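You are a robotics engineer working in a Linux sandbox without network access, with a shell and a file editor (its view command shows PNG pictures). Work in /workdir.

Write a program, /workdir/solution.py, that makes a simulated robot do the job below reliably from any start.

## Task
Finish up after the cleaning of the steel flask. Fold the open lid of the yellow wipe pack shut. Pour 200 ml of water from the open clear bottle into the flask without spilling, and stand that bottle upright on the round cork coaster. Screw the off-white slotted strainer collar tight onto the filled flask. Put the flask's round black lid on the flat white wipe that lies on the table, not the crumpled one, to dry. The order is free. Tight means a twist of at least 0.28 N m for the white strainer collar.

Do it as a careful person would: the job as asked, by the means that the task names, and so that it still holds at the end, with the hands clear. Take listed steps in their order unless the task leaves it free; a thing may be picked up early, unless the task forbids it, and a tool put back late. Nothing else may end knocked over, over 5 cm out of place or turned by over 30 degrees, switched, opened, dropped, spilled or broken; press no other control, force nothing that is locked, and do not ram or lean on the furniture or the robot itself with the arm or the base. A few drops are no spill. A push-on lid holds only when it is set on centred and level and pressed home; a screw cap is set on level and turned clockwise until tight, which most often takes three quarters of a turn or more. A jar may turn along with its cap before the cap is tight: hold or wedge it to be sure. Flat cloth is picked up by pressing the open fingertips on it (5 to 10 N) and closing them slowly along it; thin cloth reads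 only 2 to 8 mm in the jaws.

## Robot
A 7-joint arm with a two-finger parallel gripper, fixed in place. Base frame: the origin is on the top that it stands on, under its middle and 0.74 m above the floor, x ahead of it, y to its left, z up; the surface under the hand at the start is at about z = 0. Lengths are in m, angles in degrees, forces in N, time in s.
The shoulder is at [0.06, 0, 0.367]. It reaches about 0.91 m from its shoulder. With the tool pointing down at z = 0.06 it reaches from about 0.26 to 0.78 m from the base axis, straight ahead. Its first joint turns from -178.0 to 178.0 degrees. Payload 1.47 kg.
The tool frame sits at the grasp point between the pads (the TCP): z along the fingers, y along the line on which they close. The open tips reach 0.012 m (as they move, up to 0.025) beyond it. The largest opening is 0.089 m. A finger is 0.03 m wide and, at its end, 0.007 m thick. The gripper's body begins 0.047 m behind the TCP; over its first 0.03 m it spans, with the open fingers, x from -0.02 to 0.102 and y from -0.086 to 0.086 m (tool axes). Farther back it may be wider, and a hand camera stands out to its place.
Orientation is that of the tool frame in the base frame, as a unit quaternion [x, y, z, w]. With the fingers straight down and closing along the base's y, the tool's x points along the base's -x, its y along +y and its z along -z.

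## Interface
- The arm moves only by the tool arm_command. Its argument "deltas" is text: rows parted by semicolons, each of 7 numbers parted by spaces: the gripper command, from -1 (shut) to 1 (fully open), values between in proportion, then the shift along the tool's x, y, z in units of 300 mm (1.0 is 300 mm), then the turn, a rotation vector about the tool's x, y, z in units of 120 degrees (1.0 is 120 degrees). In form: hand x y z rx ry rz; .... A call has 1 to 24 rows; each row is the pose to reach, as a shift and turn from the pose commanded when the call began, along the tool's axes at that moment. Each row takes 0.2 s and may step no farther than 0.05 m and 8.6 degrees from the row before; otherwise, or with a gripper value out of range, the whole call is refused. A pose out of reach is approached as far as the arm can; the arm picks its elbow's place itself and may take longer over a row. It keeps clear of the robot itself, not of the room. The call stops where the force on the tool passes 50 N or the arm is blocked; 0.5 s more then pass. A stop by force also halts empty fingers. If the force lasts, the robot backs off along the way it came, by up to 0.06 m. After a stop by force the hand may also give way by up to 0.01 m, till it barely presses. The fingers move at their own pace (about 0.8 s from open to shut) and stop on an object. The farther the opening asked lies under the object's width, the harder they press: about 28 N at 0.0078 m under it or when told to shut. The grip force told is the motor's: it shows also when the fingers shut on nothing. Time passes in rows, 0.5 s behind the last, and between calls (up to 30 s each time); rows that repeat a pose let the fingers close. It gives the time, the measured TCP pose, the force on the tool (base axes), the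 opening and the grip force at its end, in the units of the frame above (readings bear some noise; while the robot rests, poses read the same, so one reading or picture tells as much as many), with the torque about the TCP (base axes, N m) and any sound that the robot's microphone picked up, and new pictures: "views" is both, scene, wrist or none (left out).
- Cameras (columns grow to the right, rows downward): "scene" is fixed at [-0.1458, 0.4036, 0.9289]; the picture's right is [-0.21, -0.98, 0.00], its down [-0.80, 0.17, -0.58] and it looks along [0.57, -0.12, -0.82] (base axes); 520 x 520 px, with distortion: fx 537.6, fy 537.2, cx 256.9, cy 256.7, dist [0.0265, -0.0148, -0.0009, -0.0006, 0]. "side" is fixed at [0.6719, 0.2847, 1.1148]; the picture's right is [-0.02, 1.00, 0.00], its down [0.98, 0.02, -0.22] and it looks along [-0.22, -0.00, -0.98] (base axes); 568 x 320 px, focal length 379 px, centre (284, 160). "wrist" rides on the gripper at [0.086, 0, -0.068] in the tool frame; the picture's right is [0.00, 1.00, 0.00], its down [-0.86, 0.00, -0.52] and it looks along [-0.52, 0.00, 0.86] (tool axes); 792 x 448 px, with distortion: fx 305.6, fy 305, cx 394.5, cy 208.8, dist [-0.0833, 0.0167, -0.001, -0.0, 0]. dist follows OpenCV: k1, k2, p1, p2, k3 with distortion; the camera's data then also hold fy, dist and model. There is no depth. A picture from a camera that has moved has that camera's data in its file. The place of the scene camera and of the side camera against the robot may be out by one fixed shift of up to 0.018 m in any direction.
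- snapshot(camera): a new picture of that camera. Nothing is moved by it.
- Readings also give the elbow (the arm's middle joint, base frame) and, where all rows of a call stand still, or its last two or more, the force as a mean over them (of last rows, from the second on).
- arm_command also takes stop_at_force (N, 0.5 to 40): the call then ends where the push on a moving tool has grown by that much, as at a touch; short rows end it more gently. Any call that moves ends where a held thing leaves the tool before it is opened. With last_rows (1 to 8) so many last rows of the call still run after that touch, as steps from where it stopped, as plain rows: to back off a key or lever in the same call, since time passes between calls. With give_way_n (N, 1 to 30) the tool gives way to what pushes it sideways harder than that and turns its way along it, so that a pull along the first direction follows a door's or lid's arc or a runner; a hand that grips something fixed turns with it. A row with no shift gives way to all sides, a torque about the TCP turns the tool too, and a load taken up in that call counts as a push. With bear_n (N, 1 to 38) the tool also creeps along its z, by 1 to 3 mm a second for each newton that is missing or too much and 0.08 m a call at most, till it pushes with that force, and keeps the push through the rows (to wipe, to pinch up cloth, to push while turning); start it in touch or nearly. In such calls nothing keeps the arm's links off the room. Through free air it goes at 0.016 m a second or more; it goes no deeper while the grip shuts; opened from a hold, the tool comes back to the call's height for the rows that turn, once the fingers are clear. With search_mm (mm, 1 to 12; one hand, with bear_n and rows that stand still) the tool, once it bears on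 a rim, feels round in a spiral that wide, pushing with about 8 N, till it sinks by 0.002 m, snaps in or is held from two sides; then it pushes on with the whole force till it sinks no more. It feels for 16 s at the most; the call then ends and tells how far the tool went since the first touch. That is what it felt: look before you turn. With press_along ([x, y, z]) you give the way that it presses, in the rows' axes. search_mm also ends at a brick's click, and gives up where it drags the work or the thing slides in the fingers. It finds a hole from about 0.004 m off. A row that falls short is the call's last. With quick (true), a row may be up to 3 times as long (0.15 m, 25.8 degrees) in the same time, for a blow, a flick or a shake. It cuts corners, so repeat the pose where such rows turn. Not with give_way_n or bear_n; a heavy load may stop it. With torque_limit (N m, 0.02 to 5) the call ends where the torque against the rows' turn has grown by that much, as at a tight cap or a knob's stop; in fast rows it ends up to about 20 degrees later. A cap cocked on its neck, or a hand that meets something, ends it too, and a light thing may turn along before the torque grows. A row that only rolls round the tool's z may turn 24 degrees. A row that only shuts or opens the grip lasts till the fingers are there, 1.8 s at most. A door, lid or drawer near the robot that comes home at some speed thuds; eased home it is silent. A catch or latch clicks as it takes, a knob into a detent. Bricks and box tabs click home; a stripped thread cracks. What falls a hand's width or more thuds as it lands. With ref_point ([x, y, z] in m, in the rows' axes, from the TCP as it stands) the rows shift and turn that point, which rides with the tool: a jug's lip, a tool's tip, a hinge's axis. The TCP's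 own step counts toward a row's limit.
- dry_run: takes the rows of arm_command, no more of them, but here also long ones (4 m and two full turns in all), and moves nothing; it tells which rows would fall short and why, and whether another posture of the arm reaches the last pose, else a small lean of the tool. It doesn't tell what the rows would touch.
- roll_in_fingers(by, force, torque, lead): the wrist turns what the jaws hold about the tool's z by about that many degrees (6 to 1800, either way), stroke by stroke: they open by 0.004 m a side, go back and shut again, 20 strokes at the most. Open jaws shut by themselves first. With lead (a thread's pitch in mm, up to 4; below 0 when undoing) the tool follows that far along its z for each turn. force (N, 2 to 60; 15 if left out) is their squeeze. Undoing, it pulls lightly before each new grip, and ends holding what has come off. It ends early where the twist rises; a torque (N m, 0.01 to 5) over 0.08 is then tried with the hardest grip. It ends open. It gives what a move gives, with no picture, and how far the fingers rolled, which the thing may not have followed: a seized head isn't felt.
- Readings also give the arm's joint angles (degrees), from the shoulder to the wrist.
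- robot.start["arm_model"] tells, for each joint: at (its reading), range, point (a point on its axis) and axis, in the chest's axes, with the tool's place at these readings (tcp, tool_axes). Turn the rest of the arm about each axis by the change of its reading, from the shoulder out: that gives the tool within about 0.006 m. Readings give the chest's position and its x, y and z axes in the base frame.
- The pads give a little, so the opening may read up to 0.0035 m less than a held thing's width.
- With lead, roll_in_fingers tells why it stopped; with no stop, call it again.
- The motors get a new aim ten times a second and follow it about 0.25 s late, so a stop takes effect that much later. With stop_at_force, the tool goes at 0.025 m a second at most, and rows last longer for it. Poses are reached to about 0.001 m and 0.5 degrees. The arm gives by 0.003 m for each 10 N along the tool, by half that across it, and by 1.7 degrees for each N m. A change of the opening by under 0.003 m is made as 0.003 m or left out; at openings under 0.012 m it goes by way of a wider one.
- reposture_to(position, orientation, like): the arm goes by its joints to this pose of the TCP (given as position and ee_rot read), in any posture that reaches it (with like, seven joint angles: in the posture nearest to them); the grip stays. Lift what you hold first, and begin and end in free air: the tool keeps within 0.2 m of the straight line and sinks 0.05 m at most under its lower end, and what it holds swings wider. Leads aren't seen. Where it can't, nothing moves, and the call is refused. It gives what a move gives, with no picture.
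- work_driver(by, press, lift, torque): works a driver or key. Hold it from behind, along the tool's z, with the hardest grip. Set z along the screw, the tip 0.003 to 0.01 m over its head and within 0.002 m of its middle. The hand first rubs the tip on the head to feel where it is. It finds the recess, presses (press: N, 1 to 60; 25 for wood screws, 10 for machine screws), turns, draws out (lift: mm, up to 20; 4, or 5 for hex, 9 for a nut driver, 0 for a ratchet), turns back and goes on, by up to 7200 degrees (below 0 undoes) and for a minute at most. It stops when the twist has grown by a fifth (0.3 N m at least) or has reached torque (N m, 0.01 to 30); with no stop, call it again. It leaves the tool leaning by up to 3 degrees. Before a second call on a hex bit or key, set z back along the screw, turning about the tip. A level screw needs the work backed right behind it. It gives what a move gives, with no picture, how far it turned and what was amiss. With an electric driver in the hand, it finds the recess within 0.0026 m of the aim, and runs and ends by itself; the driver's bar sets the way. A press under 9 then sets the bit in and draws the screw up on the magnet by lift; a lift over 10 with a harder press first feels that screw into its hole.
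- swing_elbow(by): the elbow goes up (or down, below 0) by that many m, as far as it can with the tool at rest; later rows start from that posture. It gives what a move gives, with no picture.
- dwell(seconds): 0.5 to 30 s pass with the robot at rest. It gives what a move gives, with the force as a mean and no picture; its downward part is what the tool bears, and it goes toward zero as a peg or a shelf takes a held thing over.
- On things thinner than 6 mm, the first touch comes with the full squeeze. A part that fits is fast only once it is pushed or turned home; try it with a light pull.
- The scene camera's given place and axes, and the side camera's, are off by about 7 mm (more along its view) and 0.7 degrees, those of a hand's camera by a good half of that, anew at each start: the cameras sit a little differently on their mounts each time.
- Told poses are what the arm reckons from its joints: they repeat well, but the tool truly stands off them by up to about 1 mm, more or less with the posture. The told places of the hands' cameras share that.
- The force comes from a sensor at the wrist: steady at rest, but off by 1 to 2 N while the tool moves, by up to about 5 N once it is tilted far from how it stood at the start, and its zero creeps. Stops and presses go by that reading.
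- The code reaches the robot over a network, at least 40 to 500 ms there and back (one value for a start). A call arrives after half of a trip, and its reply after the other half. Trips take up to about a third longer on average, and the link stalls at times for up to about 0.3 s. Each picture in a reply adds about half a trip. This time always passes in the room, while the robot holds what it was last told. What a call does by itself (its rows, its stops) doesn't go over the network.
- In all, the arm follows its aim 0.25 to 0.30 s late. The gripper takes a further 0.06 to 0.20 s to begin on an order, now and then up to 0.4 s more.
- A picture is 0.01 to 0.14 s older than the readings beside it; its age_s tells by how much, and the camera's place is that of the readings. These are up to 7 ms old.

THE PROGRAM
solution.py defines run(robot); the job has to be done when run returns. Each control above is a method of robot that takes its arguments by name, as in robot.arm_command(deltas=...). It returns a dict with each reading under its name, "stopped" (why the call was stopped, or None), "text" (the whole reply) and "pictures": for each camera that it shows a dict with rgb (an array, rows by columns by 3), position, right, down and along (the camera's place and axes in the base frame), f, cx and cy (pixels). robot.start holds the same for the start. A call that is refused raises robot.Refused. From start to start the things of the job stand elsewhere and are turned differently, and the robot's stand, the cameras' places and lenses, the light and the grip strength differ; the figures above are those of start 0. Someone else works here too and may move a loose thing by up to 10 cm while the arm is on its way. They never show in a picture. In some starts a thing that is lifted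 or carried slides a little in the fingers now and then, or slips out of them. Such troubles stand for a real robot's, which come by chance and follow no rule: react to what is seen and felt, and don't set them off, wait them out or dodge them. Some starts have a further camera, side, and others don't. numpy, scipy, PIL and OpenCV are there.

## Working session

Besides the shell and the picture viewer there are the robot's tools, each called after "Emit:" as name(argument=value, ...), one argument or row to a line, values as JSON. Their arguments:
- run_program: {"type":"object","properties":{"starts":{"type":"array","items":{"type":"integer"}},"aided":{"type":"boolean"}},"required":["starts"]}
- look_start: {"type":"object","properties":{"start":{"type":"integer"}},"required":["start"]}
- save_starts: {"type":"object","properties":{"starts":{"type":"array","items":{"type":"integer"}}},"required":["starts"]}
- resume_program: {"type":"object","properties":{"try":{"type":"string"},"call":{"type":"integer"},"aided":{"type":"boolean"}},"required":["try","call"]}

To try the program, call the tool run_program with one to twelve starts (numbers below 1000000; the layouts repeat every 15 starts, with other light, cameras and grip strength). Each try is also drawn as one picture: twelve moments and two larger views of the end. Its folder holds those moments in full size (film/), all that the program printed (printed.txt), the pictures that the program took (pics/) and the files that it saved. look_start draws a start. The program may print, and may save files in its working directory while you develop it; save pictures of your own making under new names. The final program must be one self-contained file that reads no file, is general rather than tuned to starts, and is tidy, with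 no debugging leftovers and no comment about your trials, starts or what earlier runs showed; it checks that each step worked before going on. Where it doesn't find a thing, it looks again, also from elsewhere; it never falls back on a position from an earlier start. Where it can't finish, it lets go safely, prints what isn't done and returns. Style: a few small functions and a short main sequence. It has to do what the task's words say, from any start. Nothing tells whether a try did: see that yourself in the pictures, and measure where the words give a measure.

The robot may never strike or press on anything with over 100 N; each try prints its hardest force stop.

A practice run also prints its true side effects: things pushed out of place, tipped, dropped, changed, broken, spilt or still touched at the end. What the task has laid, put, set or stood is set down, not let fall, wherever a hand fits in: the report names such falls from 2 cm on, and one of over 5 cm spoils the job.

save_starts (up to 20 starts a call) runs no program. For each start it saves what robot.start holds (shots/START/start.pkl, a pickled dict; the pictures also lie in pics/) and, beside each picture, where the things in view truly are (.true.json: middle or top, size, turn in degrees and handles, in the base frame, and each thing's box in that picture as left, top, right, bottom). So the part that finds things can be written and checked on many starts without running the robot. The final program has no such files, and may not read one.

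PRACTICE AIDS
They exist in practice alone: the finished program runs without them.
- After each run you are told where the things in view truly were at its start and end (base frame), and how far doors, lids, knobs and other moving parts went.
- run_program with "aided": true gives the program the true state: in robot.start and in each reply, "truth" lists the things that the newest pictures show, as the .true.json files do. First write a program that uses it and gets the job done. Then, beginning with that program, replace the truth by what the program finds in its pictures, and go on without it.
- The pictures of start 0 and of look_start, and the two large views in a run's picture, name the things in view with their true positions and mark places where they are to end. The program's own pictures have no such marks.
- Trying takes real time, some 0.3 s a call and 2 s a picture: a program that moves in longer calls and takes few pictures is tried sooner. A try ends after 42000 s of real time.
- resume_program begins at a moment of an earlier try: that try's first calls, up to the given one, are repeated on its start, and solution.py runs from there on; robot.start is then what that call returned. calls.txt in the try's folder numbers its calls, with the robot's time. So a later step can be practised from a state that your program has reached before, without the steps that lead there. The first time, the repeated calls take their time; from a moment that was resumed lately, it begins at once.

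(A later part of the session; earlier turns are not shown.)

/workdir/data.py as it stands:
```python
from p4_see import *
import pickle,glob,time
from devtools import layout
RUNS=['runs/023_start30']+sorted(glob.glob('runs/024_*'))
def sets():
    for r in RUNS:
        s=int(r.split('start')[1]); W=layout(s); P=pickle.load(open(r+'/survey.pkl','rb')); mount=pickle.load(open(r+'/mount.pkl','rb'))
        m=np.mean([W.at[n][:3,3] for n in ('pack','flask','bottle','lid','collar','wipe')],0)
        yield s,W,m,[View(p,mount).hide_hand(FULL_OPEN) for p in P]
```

```bash
cd /workdir && ls && wc -l p*.py && cat p1_motion.py p2_plan.py
```

```text
__pycache__
base.py
data.py
devtools.py
fitik.py
handview.py
kin.py
liq.py
lv.py
lv_data.py
mont.py
old
old_see.py
ortho.py
p1_motion.py
p2_plan.py
p3_arm.py
p4_see.py
p5_find.py
p6_moves.py
pics
plate.py
plot.py
runs
shots
showlog.py
solution.py
spheres.py
start0
t_bundle.py
t_bundle2.py
t_cal.py
t_cal2.py
t_cov.py
t_f.py
t_h.py
t_j.py
t_l.py
t_m.py
t_mask.py
t_o.py
t_plan.py
t_r.py
truth.py
v
  138 p1_motion.py
  141 p2_plan.py
   75 p3_arm.py
  154 p4_see.py
  129 p5_find.py
  158 p6_moves.py
   12 plate.py
   18 plot.py
  825 total
import cv2
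import numpy as np
from scipy.spatial.transform import Rotation

X, Y, Z = np.eye(3)
FULL_OPEN = 0.0888
RNG = np.random.default_rng(1)


class Trouble(Exception):
    """A step did not go as planned."""


# ---------------------------------------------------------------- poses (4 x 4, in batches)

def shift(x=0.0, y=0.0, z=0.0):
    x, y, z = np.broadcast_arrays(x, y, z)
    pose = np.tile(np.eye(4), x.shape + (1, 1))
    pose[..., :3, 3] = np.stack([x, y, z], -1)
    return pose


def spin(axis, degrees):
    vector = np.asarray(axis) * np.radians(degrees)[..., None]
    pose = np.tile(np.eye(4), vector.shape[:-1] + (1, 1))
    pose[..., :3, :3] = Rotation.from_rotvec(vector.reshape(-1, 3)).as_matrix().reshape(vector.shape + (3,))
    return pose


def aim(heading, pitch, roll=0.0):
    """The fingers point along heading, pitch degrees below level; roll 0 has the camera on top."""
    return spin(Z, heading) @ spin(Y, 90.0 + pitch) @ spin(Z, 180.0 + roll)


def gap(a, b):
    """Shift and rotation vector (degrees) from pose a to pose b, in the base's axes."""
    turn = b[..., :3, :3] @ np.swapaxes(a[..., :3, :3], -1, -2)
    return b[..., :3, 3] - a[..., :3, 3], Rotation.from_matrix(turn).as_rotvec(degrees=True)


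def between(a, b, share):
    move, turn = gap(a, b)
    pose = spin(turn, share) @ a
    pose[..., :3, 3] = a[..., :3, 3] + move * share
    return pose


def steps_between(a, b, length, angle):
    move, turn = gap(a, b)
    longest = max(np.linalg.norm(move, axis=-1).max() / length, np.linalg.norm(turn, axis=-1).max() / angle)
    return max(1, int(np.ceil(longest)))


def apply(pose, points):
    return points @ np.swapaxes(pose[..., :3, :3], -1, -2) + pose[..., None, :3, 3]


def bearing(point):
    """The direction from the arm's first joint to a point."""
    return np.degrees(np.arctan2(point[..., 1], point[..., 0] - 0.06))


# ---------------------------------------------------------------- the arm's model

def hand_balls(width):
    """Balls (x, y, z, radius; tool frame) that cover the hand; the first twelve are the fingers."""
    tip = finger_tip(width)
    fingers = [(x, width / 2 + 0.0035, tip - back, 0.0065) for x in (-0.009, 0.009) for back in (0.0065, 0.02)]
    fingers += [(0, width / 2 + 0.008, tip - 0.04, 0.016), (0, width / 2 + 0.022, -0.06, 0.021)]
    sides = [(0, 0.032, -0.07, 0.027), (0, 0.024, -0.11, 0.04), (0, 0.05, -0.147, 0.017)]
    middle = [(0, 0, -0.07, 0.026), (0.086, 0, -0.072, 0.024), (0.055, 0, -0.095, 0.015),
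              (-0.034, 0, -0.085, 0.034), (0, 0, -0.15, 0.046), (0, 0, -0.19, 0.047), (0, 0, -0.24, 0.052)]
    mirror = np.array([1, -1, 1, 1])
    return np.vstack([fingers, fingers * mirror, sides, sides * mirror, middle])


def finger_tip(width):
    """How far the fingertips reach beyond the TCP at this opening."""
    return 0.025 - 0.013 * (width / FULL_OPEN) ** 2


class Model:
    """Kinematics of the arm, for many postures at once."""

    def __init__(self, start):
        model, chest = start["arm_model"], np.array(start["chest position"])
        self.at = np.radians(model["at"])
        self.limits = np.radians(np.clip(model["range"], [[-168]] * 3 + [[8], [-168], [-85], [-168]],
                                         [[168], [112], [168], [168], [168], [140], [168]]))
        self.points = np.array(model["point"]) + chest
        self.axes = np.array(model["axis"]) / np.linalg.norm(model["axis"], axis=1, keepdims=True)
        self.tool = shift(*(np.array(model["tcp"]) + chest))
        self.tool[:3, :3] = Rotation.from_matrix(np.transpose(model["tool_axes"])).as_matrix()

    def forward(self, q):
        """The tool's pose, and a point on each joint's axis and that axis."""
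        pose, points, axes = np.tile(np.eye(4), (len(q), 1, 1)), [], []
        for point, axis, angle in zip(self.points, self.axes, np.degrees(q - self.at).T):
            points.append(pose[:, :3, :3] @ point + pose[:, :3, 3])
            axes.append(pose[:, :3, :3] @ axis)
            pose = pose @ (shift(*point) @ spin(axis, angle) @ shift(*-point))
        return pose @ self.tool, np.stack(points, 1), np.stack(axes, 1)

    def track(self, q, goal, rounds=2, pull=0.0):
        """Least joint motion toward goal, as the arm does it; pull draws the elbow upright."""
        for _ in range(rounds):
            pose, points, axes = self.forward(q)
            move, turn = gap(pose, goal)
            jac = np.concatenate([np.cross(axes, pose[:, None, :3, 3] - points), 0.3 * axes], 2)
            wish = -pull * q * np.eye(7)[2]
            error = np.hstack([move, 0.3 * np.radians(turn)]) - np.einsum("nji,nj->ni", jac, wish)
            effort = np.linalg.solve(np.swapaxes(jac, 1, 2) @ jac + 1e-4 * np.eye(6), error[..., None])
            step = (jac @ effort)[..., 0] + wish
            step /= np.maximum(1.0, np.abs(step).max(1, keepdims=True) / 0.4)
            q = np.clip(q + step, *self.limits.T)
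        return q

    def postures(self, goal):
        """For each goal, one posture that may reach it, with the elbow about upright."""
        q = np.tile(np.radians([0.0, 10, 0, 100, 0, 50, 0]), (len(goal), 1))
        q[:, 0] = np.radians(bearing(goal[:, :3, 3]))
        q[:, 4] = RNG.choice([0, 0, -1.3, 1.3, -2.5, 2.5], len(goal))
        q[:, 6] = RNG.choice([0, 0, -1.5, 1.5, -2.5, 2.5], len(goal))
        return self.track(self.track(q, goal, 22, pull=0.3), goal, 5)

    def balls(self, q, width):
        """The tool's pose, and centres and radii of balls that cover the hand and the arm."""
        pose, points, axes = self.forward(q)
        hand = hand_balls(width)
        wrist, elbow, shoulder = points[:, 5], points[:, 3], points[:, 1]
        links = [(wrist + side * axes[:, 5], 0.052) for side in (-0.025, 0.025)]
        links += [(wrist - back * axes[:, 4], 0.055) for back in (0.06, 0.12, 0.18, 0.24, 0.3)]
        links += [(wrist - back * axes[:, 4] - 0.05 * axes[:, 5], 0.042) for back in (0.0, 0.06, 0.12)]
        links += [(wrist - 0.28 * axes[:, 4] - 0.07 * axes[:, 3], 0.05)]
        links += [(elbow + side * axes[:, 3], 0.065) for side in (0.0, -0.06)]
        links += [(shoulder + 0.17 * axes[:, 2], 0.07)]
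        centres = np.concatenate([apply(pose, hand[:, :3]), np.stack([c for c, _ in links], 1)], 1)
        return pose, centres, np.append(hand[:, 3], [radius for _, radius in links])
from p1_motion import *
# ---------------------------------------------------------------- what stands where

# Round things as stacks of (radius, top) cylinders.
SHAPES = {
    "flask": [(0.033, 0.198), (0.027, 0.213)],
    "closed flask": [(0.033, 0.24)],
    "bottle": [(0.035, 0.14), (0.029, 0.153), (0.02, 0.179)],
    "capped bottle": [(0.031, 0.145), (0.02, 0.167)],
    "collar": [(0.032, 0.037)],
    "lid": [(0.037, 0.025)],
    "cup": [(0.038, 0.052)],
}
PACK_HEIGHT, HINGE_BACK, HINGE_HEIGHT, FLAP_LENGTH = 0.051, 0.028, 0.049, 0.061
CLUTTER_HEIGHT = 0.035
# The robot's own mast, base plate and column as (x, y, radius, top).
STAND = [(-0.095, 0.165, 0.05, 2.0)] + [(x, y, 0.085, 0.1) for x in (-0.07, 0.07) for y in (-0.065, 0.04, 0.15)]
COLUMN = (0.06, 0.0, 0.085, 0.45)
CELL, MAP_ORIGIN, MAP_SIZE = 0.004, np.array([-0.5, -1.0]), (450, 500)


class World:
    """The table top and the poses of the things on it (a thing's frame is under its middle)."""

    def __init__(self):
        self.top, self.at, self.flap_open = 0.0, {}, True
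        self.to_clutter = self.to_edge = self.table = np.ones(MAP_SIZE)

    def __getitem__(self, name):
        if name not in self.at:
            raise Trouble(f"the {name} was not found")
        return self.at[name]

    def posts(self, skip):
        posts = [(*self.at[name][:2, 3], radius, self.at[name][2, 3] + top)
                 for name, shape in SHAPES.items() if name in self.at and name not in skip for radius, top in shape]
        if "pack" in self.at and "pack" not in skip:
            parts = [(x, y, 0.04, PACK_HEIGHT) for x in (-0.028, 0.028) for y in (-0.078, -0.026, 0.026, 0.078)]
            parts += [(-0.044, y, 0.02, 0.11) for y in (-0.03, 0.0, 0.03) if self.flap_open]
            posts += [(*(self.at["pack"] @ (x, y, 0, 1))[:2], radius, self.top + top) for x, y, radius, top in parts]
        return np.array(posts + STAND + [COLUMN])

    def lookup(self, grid, points):
        cell = np.clip(((points[..., :2] - MAP_ORIGIN) / CELL).astype(int), 0, np.array(MAP_SIZE) - 1)
        return grid[cell[..., 0], cell[..., 1]]

    def distances(self, points, skip):
        """From each point to each standing thing; the last is the robot's column."""
        posts = self.posts(skip)
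        side = np.hypot(points[..., :1] - posts[:, 0], points[..., 1:2] - posts[:, 1]) - posts[:, 2]
        return np.hypot(np.maximum(side, 0), np.maximum(points[..., 2:] - posts[:, 3], 0))

    def room(self, centres, radii, skip):
        """The least free space round the arm's balls."""
        each = self.distances(centres, skip)
        each[:, -3:, -1] = 1.0
        height = centres[..., 2] - self.top
        low = np.hypot(self.lookup(self.to_clutter, centres), np.maximum(height - CLUTTER_HEIGHT, 0))
        height[:, :12] += 0.012
        free = np.minimum.reduce([each.min(-1), low, height, self.lookup(self.to_edge, centres)]) - radii
        return free.min(1)

    def room_for_load(self, points, skip):
        low = np.hypot(self.lookup(self.to_clutter, points), np.maximum(points[..., 2] - self.top - CLUTTER_HEIGHT, 0))
        return np.minimum(self.distances(points, skip).min((1, 2)), low.min(1) + 0.01)


def skin(name):
    """Points on the surface of a round thing, in its own frame."""
    rings, foot = [], 0.0
    for radius, top in SHAPES[name]:
        rings += [(radius, z) for z in np.linspace(foot, top, int((top - foot) / 0.04) + 2)]
        foot = top
    return np.array([(r * np.cos(a), r * np.sin(a), z) for r, z in rings for a in np.arange(10) * np.pi / 5])


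def clear_swing(model, world, start, goal):
    """The postures, a detour if need be and the goal, through which the arm swings clear of everything."""
    detour = np.linspace(0, 0.8, 120)[:, None] * RNG.normal(size=(120, 7))
    via = np.clip((start + goal) / 2 + detour, *model.limits.T)
    path = np.concatenate([np.linspace(start, via, 12), np.linspace(via, goal, 12)])
    free = world.room(*model.balls(path.reshape(-1, 7), FULL_OPEN)[1:], ()).reshape(24, -1)
    clear = free.min(0) > min(0.04, free[[0, -1], 0].min() - 0.005)
    if not clear.any():
        raise Trouble("found no clear swing")
    return [goal] if clear[0] else [via[clear.argmax()], goal]


class Plans:
    """A batch of candidate motions, followed as the arm would follow them and weeded out as they grow."""

    def __init__(self, model, world, q, **notes):
        self.model, self.world = model, world
        self.notes = dict(q=q, first_q=q, pose=model.forward(q)[0], cost=np.zeros(len(q)), **notes)

    def __len__(self):
        return len(self["q"])

    def __getitem__(self, key):
        return self.notes[key]

    def __setitem__(self, key, value):
        self.notes[key] = value

    def keep(self, chosen):
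        self.notes = {key: value[chosen] for key, value in self.notes.items()}
        if not len(self):
            raise Trouble("found no clear way")
        return self

    def branch(self, total):
        """Go on with many copies of the cheaper plans."""
        return self.keep(np.resize(np.argsort(self["cost"])[:total // 4], total))

    def draw(self, low, high):
        return RNG.uniform(low, high, len(self))

    def go(self, label, goal, width, skip=None, load=None, onto=None):
        """Add a straight move. The hand may come near skip; the load, held as self["hold"], near onto."""
        self["from"], self[label] = self["pose"], np.broadcast_to(goal, self["pose"].shape)
        self["tightest"] = np.ones(len(self))
        steps = steps_between(self["from"], self[label], 0.03, 7.0)
        for step in range(1, steps + 1):
            wanted = between(self["from"], self[label], step / steps)
            q = self.model.track(self["q"], wanted)
            pose, centres, radii = self.model.balls(q, width)
            free = self.world.room(centres, radii, (skip, load))
            if load:
                free = np.minimum(free, self.world.room_for_load(apply(pose @ self["hold"], skin(load)), (load, onto)))
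            move, turn = gap(pose, wanted)
            stride = np.linalg.norm(q - self["q"], axis=1)
            self["cost"] = self["cost"] + 0.1 * stride + 0.5 * stride ** 2
            self["q"], self["tightest"] = q, np.minimum(self["tightest"], free)
            self.keep((free > 0.005) & (np.linalg.norm(move, axis=1) < 0.001) & (np.linalg.norm(turn, axis=1) < 0.5))
        near_limit = np.minimum(self["q"] - self.model.limits[:, 0], self.model.limits[:, 1] - self["q"]).min(1)
        self["cost"] = self["cost"] + 2.0 * np.maximum(0, 1 - self["tightest"] / 0.035) ** 2 + np.maximum(0, 0.25 - near_limit)
        self["pose"] = self[label]
        return self

    def best(self, rank=0):
        return {key: value[np.argsort(self["cost"])[rank]] for key, value in self.notes.items()}
```

```bash
cd /workdir && cat p3_arm.py p6_moves.py t_plan.py
```

```text
from p2_plan import *
# ---------------------------------------------------------------- driving the robot

class Arm:
    """Moves the tool to poses in the base frame and keeps the newest readings."""

    def __init__(self, robot):
        self.robot, self.model = robot, Model(robot.start)
        self.opening = robot.start["width"]
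        self.read(robot.start)

    def read(self, reply):
        self.reply, self.width = reply, reply["width"]
        self.pose = shift(*reply["position"])
        self.pose[:3, :3] = Rotation.from_quat(reply["ee_rot"]).as_matrix()
        self.q = np.radians(reply["joint angles"])
        self.force = np.array(reply.get("mean force", reply["contact_force"]))
        return reply

    def send(self, poses, **options):
        hand, rows = np.clip(2 * self.opening / FULL_OPEN - 1, -1, 1), []
        for pose in poses:
            move, turn = gap(np.eye(4), np.linalg.inv(self.pose) @ pose)
            rows.append(" ".join(f"{value:.6f}" for value in (hand, *move / 0.3, *turn / 120)))
        return self.read(self.robot.arm_command(deltas="; ".join(rows), **options))

    def move(self, goal, pace=1.0, **options):
        """Go straight to goal, easing in and out; tells whether nothing stopped the move."""
        start = self.pose
        rows = steps_between(start, goal, 0.028 * pace, 4.8 * pace) + 1
        calls = -(-rows // 23)
        ease = (1 - np.cos(np.linspace(0, np.pi, -(-rows // calls) + 1)[1:])) / 2
        for call in range(calls):
            if self.send([between(start, goal, (call + share) / calls) for share in ease], **options)["stopped"]:
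                return False
        return True

    def go(self, *goals, pace=1.0):
        for goal in goals:
            if not self.move(goal, pace):
                raise Trouble(self.reply["stopped"])
            if np.linalg.norm(gap(self.pose, goal)[0]) > 0.008:
                raise Trouble("the arm fell short of its goal")

    def grip(self, opening):
        self.opening = opening
        self.send([self.pose] * 3)
        return self.width

    def rest(self, seconds=1.0):
        """The mean force on the resting tool."""
        self.read(self.robot.dwell(seconds=seconds))
        return self.force

    def swing(self, goal):
        """Go to a posture on a straight line in the joints, in short legs."""
        for q in np.linspace(self.q, goal, int(np.abs(goal - self.q).max() / 1.2) + 2)[1:]:
            pose = self.model.forward(q[None])[0][0]
            self.read(self.robot.reposture_to(position=pose[:3, 3].tolist(), like=np.degrees(q).tolist(),
                                              orientation=Rotation.from_matrix(pose[:3, :3]).as_quat().tolist()))

    def jump(self, plans):
        """Take up the first posture of the cheapest plan to which there is a clear swing."""
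        for rank in np.resize(np.unique(np.geomspace(1, len(plans), 15).astype(int)) - 1, 15):
            plan = plans.best(rank)
            try:
                for q in clear_swing(self.model, plans.world, self.q, plan["first_q"]):
                    self.swing(q)
                return plan
            except (Trouble, self.robot.Refused):
                continue
        raise Trouble("found no way into a working posture")

    def picture(self, camera="wrist"):
        return self.robot.snapshot(camera=camera)["pictures"][camera]
from p5_find import *
from collections import namedtuple
# ---------------------------------------------------------------- planning the moves

SAFE, TRIES = 0.40, 1200
BOTTLE_HEIGHT, BOTTLE_LIP, FLASK_HEIGHT, COASTER_HEIGHT = 0.179, 0.016, 0.213, 0.006
COLLAR_SEAT, PALM = 0.202, 0.047
# Where the camera goes from the middle of the things (ahead, aside), its roll, and how far ahead it is aimed.
LOOKOUTS = ((-0.15, 0.06, -90, -0.22), (-0.06, 0.16, -50, -0.02), (-0.18, 0.0, 0, 0.0),
            (0.05, 0.0, 0, 0.0), (-0.06, -0.16, 50, -0.02), (-0.15, -0.06, 90, -0.22))
# How a thing is taken: the grasp point's height, the range of the tool's pitch, and the thing's width there.
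Grasp = namedtuple("Grasp", "thing height pitches width")
BY_BODY, BY_NECK = Grasp("bottle", 0.105, (29, 35), 0.066), Grasp("bottle", 0.183, (10, 90), 0.037)
LID, COLLAR = Grasp("lid", 0.02, (60, 90), 0.072), Grasp("collar", 0.027, (90, 90), 0.063)
FLASK, CLOSED_FLASK = Grasp("flask", 0.16, (10, 30), 0.063), Grasp("closed flask", 0.16, (10, 30), 0.063)


def looking(arm, world, middle, ahead, aside, roll, aimed):
    """Plans for one view of the things from above."""
    frame, nearer = shift(*middle[:2], world.top) @ spin(Z, bearing(middle)), np.linspace(-0.1, 0.25, 200)
    eye = frame @ shift(ahead - nearer, aside, 0.5)
    along = (frame @ (aimed, 0, 0.08, 1) - eye[:, :, 3])[:, :3]
    right = np.cross(along, (frame @ spin(Z, roll))[:3, 0])
    axes = np.stack([right, np.cross(along, right), along], -1)
    eye[:, :3, :3] = axes / np.linalg.norm(axes, axis=1, keepdims=True)
    goal = eye @ np.linalg.inv(EYE)
    plans = Plans(arm.model, world, arm.model.postures(goal), nearer=nearer).go("look", goal, FULL_OPEN)
    plans["cost"] += 10 * np.abs(plans["nearer"]) + 0.2 * np.abs(plans["q"][:, [1, 2, 4]]).sum(1)
    return plans


def starting(arm, world, near, heading, /, **notes):
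    """Plans that begin at random poses high above the things, on the way to given ones."""
    high = near[:, :3, 3] * RNG.uniform(0.5, 1.0, (len(near), 1))
    high[:, 2] = world.top + SAFE
    goal = shift(*high.T) @ aim(heading, RNG.uniform(10, 90, len(near)))
    plans = Plans(arm.model, world, arm.model.postures(goal), **notes)
    return plans.keep(np.linalg.norm(gap(plans["pose"], goal)[0], axis=1) < 0.002)


def drawn_in(poses, by):
    """The poses moved toward the robot."""
    toward = spin(Z, bearing(poses[:, :3, 3]))[:, :3, 0] * -by[:, None]
    return shift(*toward.T) @ poses


def grasping(arm, world, grasp, lifts):
    foot = shift(*world[grasp.thing][:3, 3])
    heading, pitch = bearing(foot[:3, 3]) + RNG.uniform(-130, 130, TRIES), RNG.uniform(*grasp.pitches, TRIES)
    lowest = 0.004 + finger_tip(grasp.width) * np.sin(np.radians(pitch)) + 0.015 * np.cos(np.radians(pitch))
    back = 0.006 * (grasp.pitches[1] < 45)
    pose = foot @ shift(z=np.maximum(grasp.height, lowest)) @ aim(heading, pitch) @ shift(z=-back)
    plans = starting(arm, world, pose, heading, grasp=pose, heading=heading, pitch=pitch,
                     hold=np.linalg.inv(pose) @ foot @ spin(Z, heading))
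    plans["cost"] += (90 - plans["pitch"]) * (0.1 if grasp is LID else 0.005)
    before = plans["grasp"] @ shift(z=-0.06)
    plans.go("over", drawn_in(shift(z=plans.draw(0.08, 0.17)) @ before, plans.draw(0, 0.06)), FULL_OPEN)
    plans.go("before", plans["grasp"] @ shift(z=-0.06), FULL_OPEN)
    plans.go("grasp", plans["grasp"], FULL_OPEN, skip=grasp.thing).branch(TRIES // 2)
    plans.go("off", shift(z=0.04) @ plans["grasp"], grasp.width, load=grasp.thing)
    lifted = drawn_in(shift(z=plans.draw(*lifts)) @ plans["grasp"], np.maximum(0, plans.draw(-0.05, 0.05)))
    return plans.go("lifted", lifted, grasp.width, load=grasp.thing)


def leaving(plans, skip):
    plans.go("away", plans["pose"] @ shift(z=-0.06), FULL_OPEN, skip=skip).branch(TRIES // 4)
    rise = np.maximum(0.03, plans.world.top + SAFE - plans.draw(0, 0.1) - plans["pose"][:, 2, 3])
    up = drawn_in(shift(z=rise) @ plans["pose"], plans.draw(-0.05, 0.25)) @ spin(Y, plans.draw(-10, 30))
    return plans.go("up", up, FULL_OPEN)


def placing(plans, grasp, spots):
    """Go on to set the held thing down at one of the spots, the first ones being liked best."""
    plans.branch(TRIES)
    choice = RNG.integers(len(spots), size=TRIES)
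    turn = bearing(spots[choice]) + plans.draw(-150, 150) * plans.draw(0, 1)
    plans["down"] = shift(*spots[choice].T) @ spin(Z, turn) @ np.linalg.inv(plans["hold"])
    plans["above"] = shift(z=plans.draw(0.05, 0.24)) @ plans["down"]
    plans["cost"] += choice / len(spots)
    via = between(plans["pose"], plans["above"], 0.5)
    via[:, 2, 3] = np.maximum(plans["pose"][:, 2, 3], plans["above"][:, 2, 3])
    plans.go("via", drawn_in(via, plans.draw(-0.12, 0.12) * plans.draw(0, 1)), grasp.width, load=grasp.thing)
    plans.go("above", plans["above"], grasp.width, load=grasp.thing)
    plans.go("down", plans["down"], grasp.width, load=grasp.thing)
    return leaving(plans, grasp.thing)


def pouring_pose(flask, way, twist, tilt):
    """The bottle's pose when it is tilted toward way, with its lip over the flask's mouth."""
    above = np.interp(tilt, [0, 45, 55, 70, 80, 90], [0.215, 0.165, 0.05, 0.017, 0.011, 0.008])
    short = np.interp(tilt, [0, 45, 55, 70], [0.06, 0.03, 0.022, 0.006])
    lip = shift(*flask[:3, 3]) @ spin(Z, way) @ shift(-short, 0, FLASK_HEIGHT + above)
    return lip @ spin(Y, tilt) @ shift(-BOTTLE_LIP, 0, -BOTTLE_HEIGHT) @ spin(Z, twist)


def pouring(arm, world):
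    """The bottle is tilted sideways, so that its weight can't turn it between the pads, and is then put back."""
    plans = grasping(arm, world, BY_BODY, (0.225, 0.24)).branch(TRIES)
    plans["twist"] = plans.draw(62, 80) * np.sign(plans.draw(-1, 1))
    plans["way"] = plans["heading"] + plans.draw(-120, 120) - plans["twist"]
    for tilt in (0, 45, 55, 70, 96, 70, 55, 45, 0):
        bottle = pouring_pose(world["flask"], plans["way"], plans["twist"], tilt)
        plans.go("tilted", bottle @ np.linalg.inv(plans["hold"]), BY_BODY.width, load="bottle", onto="flask")
    for label in ("lifted", "off", "grasp"):
        plans.go(label, plans[label], BY_BODY.width, load="bottle")
    return leaving(plans, "bottle")


def screwing(plans, flask, load):
    """Go on to the flask's top: a place to look from, the collar's seat, and the palm on the collar."""
    plans.branch(TRIES // 2)
    plans["seat"] = shift(*flask[:3, 3]) @ shift(z=COLLAR_SEAT + COLLAR.height) @ aim(bearing(flask[:3, 3]) + plans.draw(-60, 60), 90.0)
    plans.go("peek", shift(z=0.045) @ plans["seat"] @ shift(x=-0.06), FULL_OPEN, load=load)
    plans.go("above", shift(z=0.03) @ plans["seat"], FULL_OPEN, load=load)
    skip = "flask" if load else "closed flask"
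    plans.go("palm", shift(z=-0.043) @ plans["seat"], FULL_OPEN, skip=skip)
    plans.go("clear", shift(z=0.03) @ plans["seat"], FULL_OPEN, skip=skip)
    rise = drawn_in(shift(z=plans.draw(0.04, 0.1)) @ plans["pose"], plans.draw(0.05, 0.2)) @ spin(Y, plans.draw(0, 30))
    return plans.go("up", rise, FULL_OPEN, skip=skip)


def reached_from_above(model, spots):
    """Whether the hand can work on a flask that stands at each spot, with some reach to spare."""
    goal = drawn_in(shift(*spots.T), np.full(len(spots), -0.012)) @ shift(z=COLLAR_SEAT + COLLAR.height + 0.03) @ aim(bearing(spots), 90.0)
    reached = model.forward(model.postures(np.repeat(goal, 6, 0)))[0]
    move, turn = gap(reached, np.repeat(goal, 6, 0))
    return (np.linalg.norm(move, axis=1) + 0.002 * np.linalg.norm(turn, axis=1) < 0.001).reshape(-1, 6).any(1)


def nearer_spots(model, world):
    """Free spots for the flask that the hand reaches from above, nearest first."""
    spots = grid(world["flask"], 0.36, 0.02).reshape(-1, 3)
    free = np.minimum(world.distances(spots, ("flask",)).min(1) - 0.03, world.lookup(world.to_clutter, spots))
    spots = spots[(free > 0.05) & (world.lookup(world.to_rim, spots) > 0.08)]
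    spots = spots[reached_from_above(model, spots)] if len(spots) else spots
    if not len(spots):
        raise Trouble("there is no free spot for the flask")
    return spots[np.argsort(np.linalg.norm(spots - world["flask"][:3, 3], axis=1))[:30]]


def fingertip_path(pack, angle):
    """Where the shut fingertips go to fold the flap down: behind it, round the hinge, and over its catch."""
    start = flap_pose(pack, 0.0) @ shift(min(FLAP_LENGTH * np.cos(np.radians(angle)), 0) - 0.028, 0, 0.032)
    arc = [shift(z=0.004) @ flap_pose(pack, turn) @ shift(0.052 if turn == 20 else 0.046) for turn in range(120, 10, -20)]
    return [shift(*pose[:3, 3]) for pose in [start] + arc]


def folding(arm, world):
    path = fingertip_path(world["pack"], world.flap)
    heading, pitch = bearing(path[0][:3, 3]) + RNG.uniform(-120, 120, TRIES), RNG.uniform(55, 90, TRIES)
    hand = aim(heading, pitch) @ shift(z=-finger_tip(0.0))
    plans = starting(arm, world, path[0] @ hand, heading, hand=hand, pitch=pitch)
    plans["cost"] += (90 - plans["pitch"]) * 0.1
    plans.go("over", drawn_in(shift(z=plans.draw(0.1, 0.15)) @ path[0] @ plans["hand"], plans.draw(0, 0.08)), FULL_OPEN)
    plans.go("before", shift(z=0.045) @ path[0] @ plans["hand"], 0.0, skip="pack")
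    for tip in path + [shift(z=-0.02) @ path[-1]]:
        plans.go("tip", tip @ plans["hand"], 0.0, skip="pack")
    return leaving(plans, "pack")
from devtools import *
from p6_moves import *
import sys,time,types,os
from data import sets
if not os.path.exists('v/maps.pkl'):
    M={}
    for s,T,m,V in sets():
        if s in (30,32):
            V=V[6:]; cells=table_cells(T,0); bare=share_seen(V,cells,is_table); table=hull(largest(ndimage.binary_opening(bare>.6,iterations=3)))
            cl=ndimage.binary_opening(table&(bare==0))
            for n in T.at:
                if n!='pack': cl&=np.linalg.norm(cells-T.at[n][:3,3],axis=-1)>{'wipe':.11,'coaster':.065}.get(n,.05)
            if s==30: cl&=np.hypot(cells[...,0],cells[...,1])>.27
            M[T.top]=(T.at['pack'],table,cl)
    pickle.dump(M,open('v/maps.pkl','wb'))
M=pickle.load(open('v/maps.pkl','rb'))
def world(s):
    W=layout(s); W.flap=115; p0,table,cl=M[W.top]; cells=table_cells(W,0); src=apply(p0@np.linalg.inv(W.at['pack']),cells)
    W.table=W.lookup(table,src); W.to_clutter=ndimage.distance_transform_edt(~W.lookup(cl,src))*CELL
    W.to_rim=ndimage.distance_transform_edt(W.table)*CELL
    W.to_edge=ndimage.distance_transform_edt(hull(W.table|(np.hypot(cells[...,0],cells[...,1])<.3)))*CELL+float(os.environ.get('EDGE',0))
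    return W
def tryit(tag,f,*keys):
    t=time.time()
    try:
        P=f(); b=P.best(); print(f'{tag} {len(P)} c{b["cost"]:.1f}',*[f'{k[0]}{b[k]:.0f}' for k in keys],f'{time.time()-t:.0f}s',end=' | ',flush=True); return b
    except Trouble as e:
        import traceback; fr=[x for x in traceback.extract_tb(e.__traceback__) if 'p6_' in x.filename][-1]
        print(tag,'FAIL',fr.name,fr.lineno,end=' | ',flush=True)
if __name__=='__main__':
  for s in map(int,sys.argv[1:]):
    W=world(s); a=types.SimpleNamespace(model=Model(pickle.load(open(f'shots/{s}/start.pkl','rb')))); print(s,end=': ')
    tryit('fold',lambda:folding(a,W),'pitch'); W.flap_open=False
    tryit('lid',lambda:placing(grasping(a,W,LID,(.05,.23)),LID,W['wipe'][None,:3,3]),'pitch'); W.at['lid']=W['wipe']
    tryit('pour',lambda:pouring(a,W),'twist')
    tryit('coaster',lambda:placing(grasping(a,W,BY_NECK,(.05,.23)),BY_NECK,W['coaster'][None,:3,3]+.006*Z),'pitch'); W.at['bottle']=W['coaster']
    if not reached_from_above(a.model,W['flask'][None,:3,3])[0]:
        b=tryit('MOVE',lambda:placing(grasping(a,W,FLASK,(.05,.2)),FLASK,nearer_spots(a.model,W)),'pitch')
        if b: old=W['flask']; W.at['flask']=shift(*(b['down']@b['hold'])[:3,3]); print((W['flask']-old)[:2,3].round(2),end=' ')
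    tryit('collar',lambda:screwing(grasping(a,W,COLLAR,(.225,.25)),W['flask'],'collar'))
    print()
```

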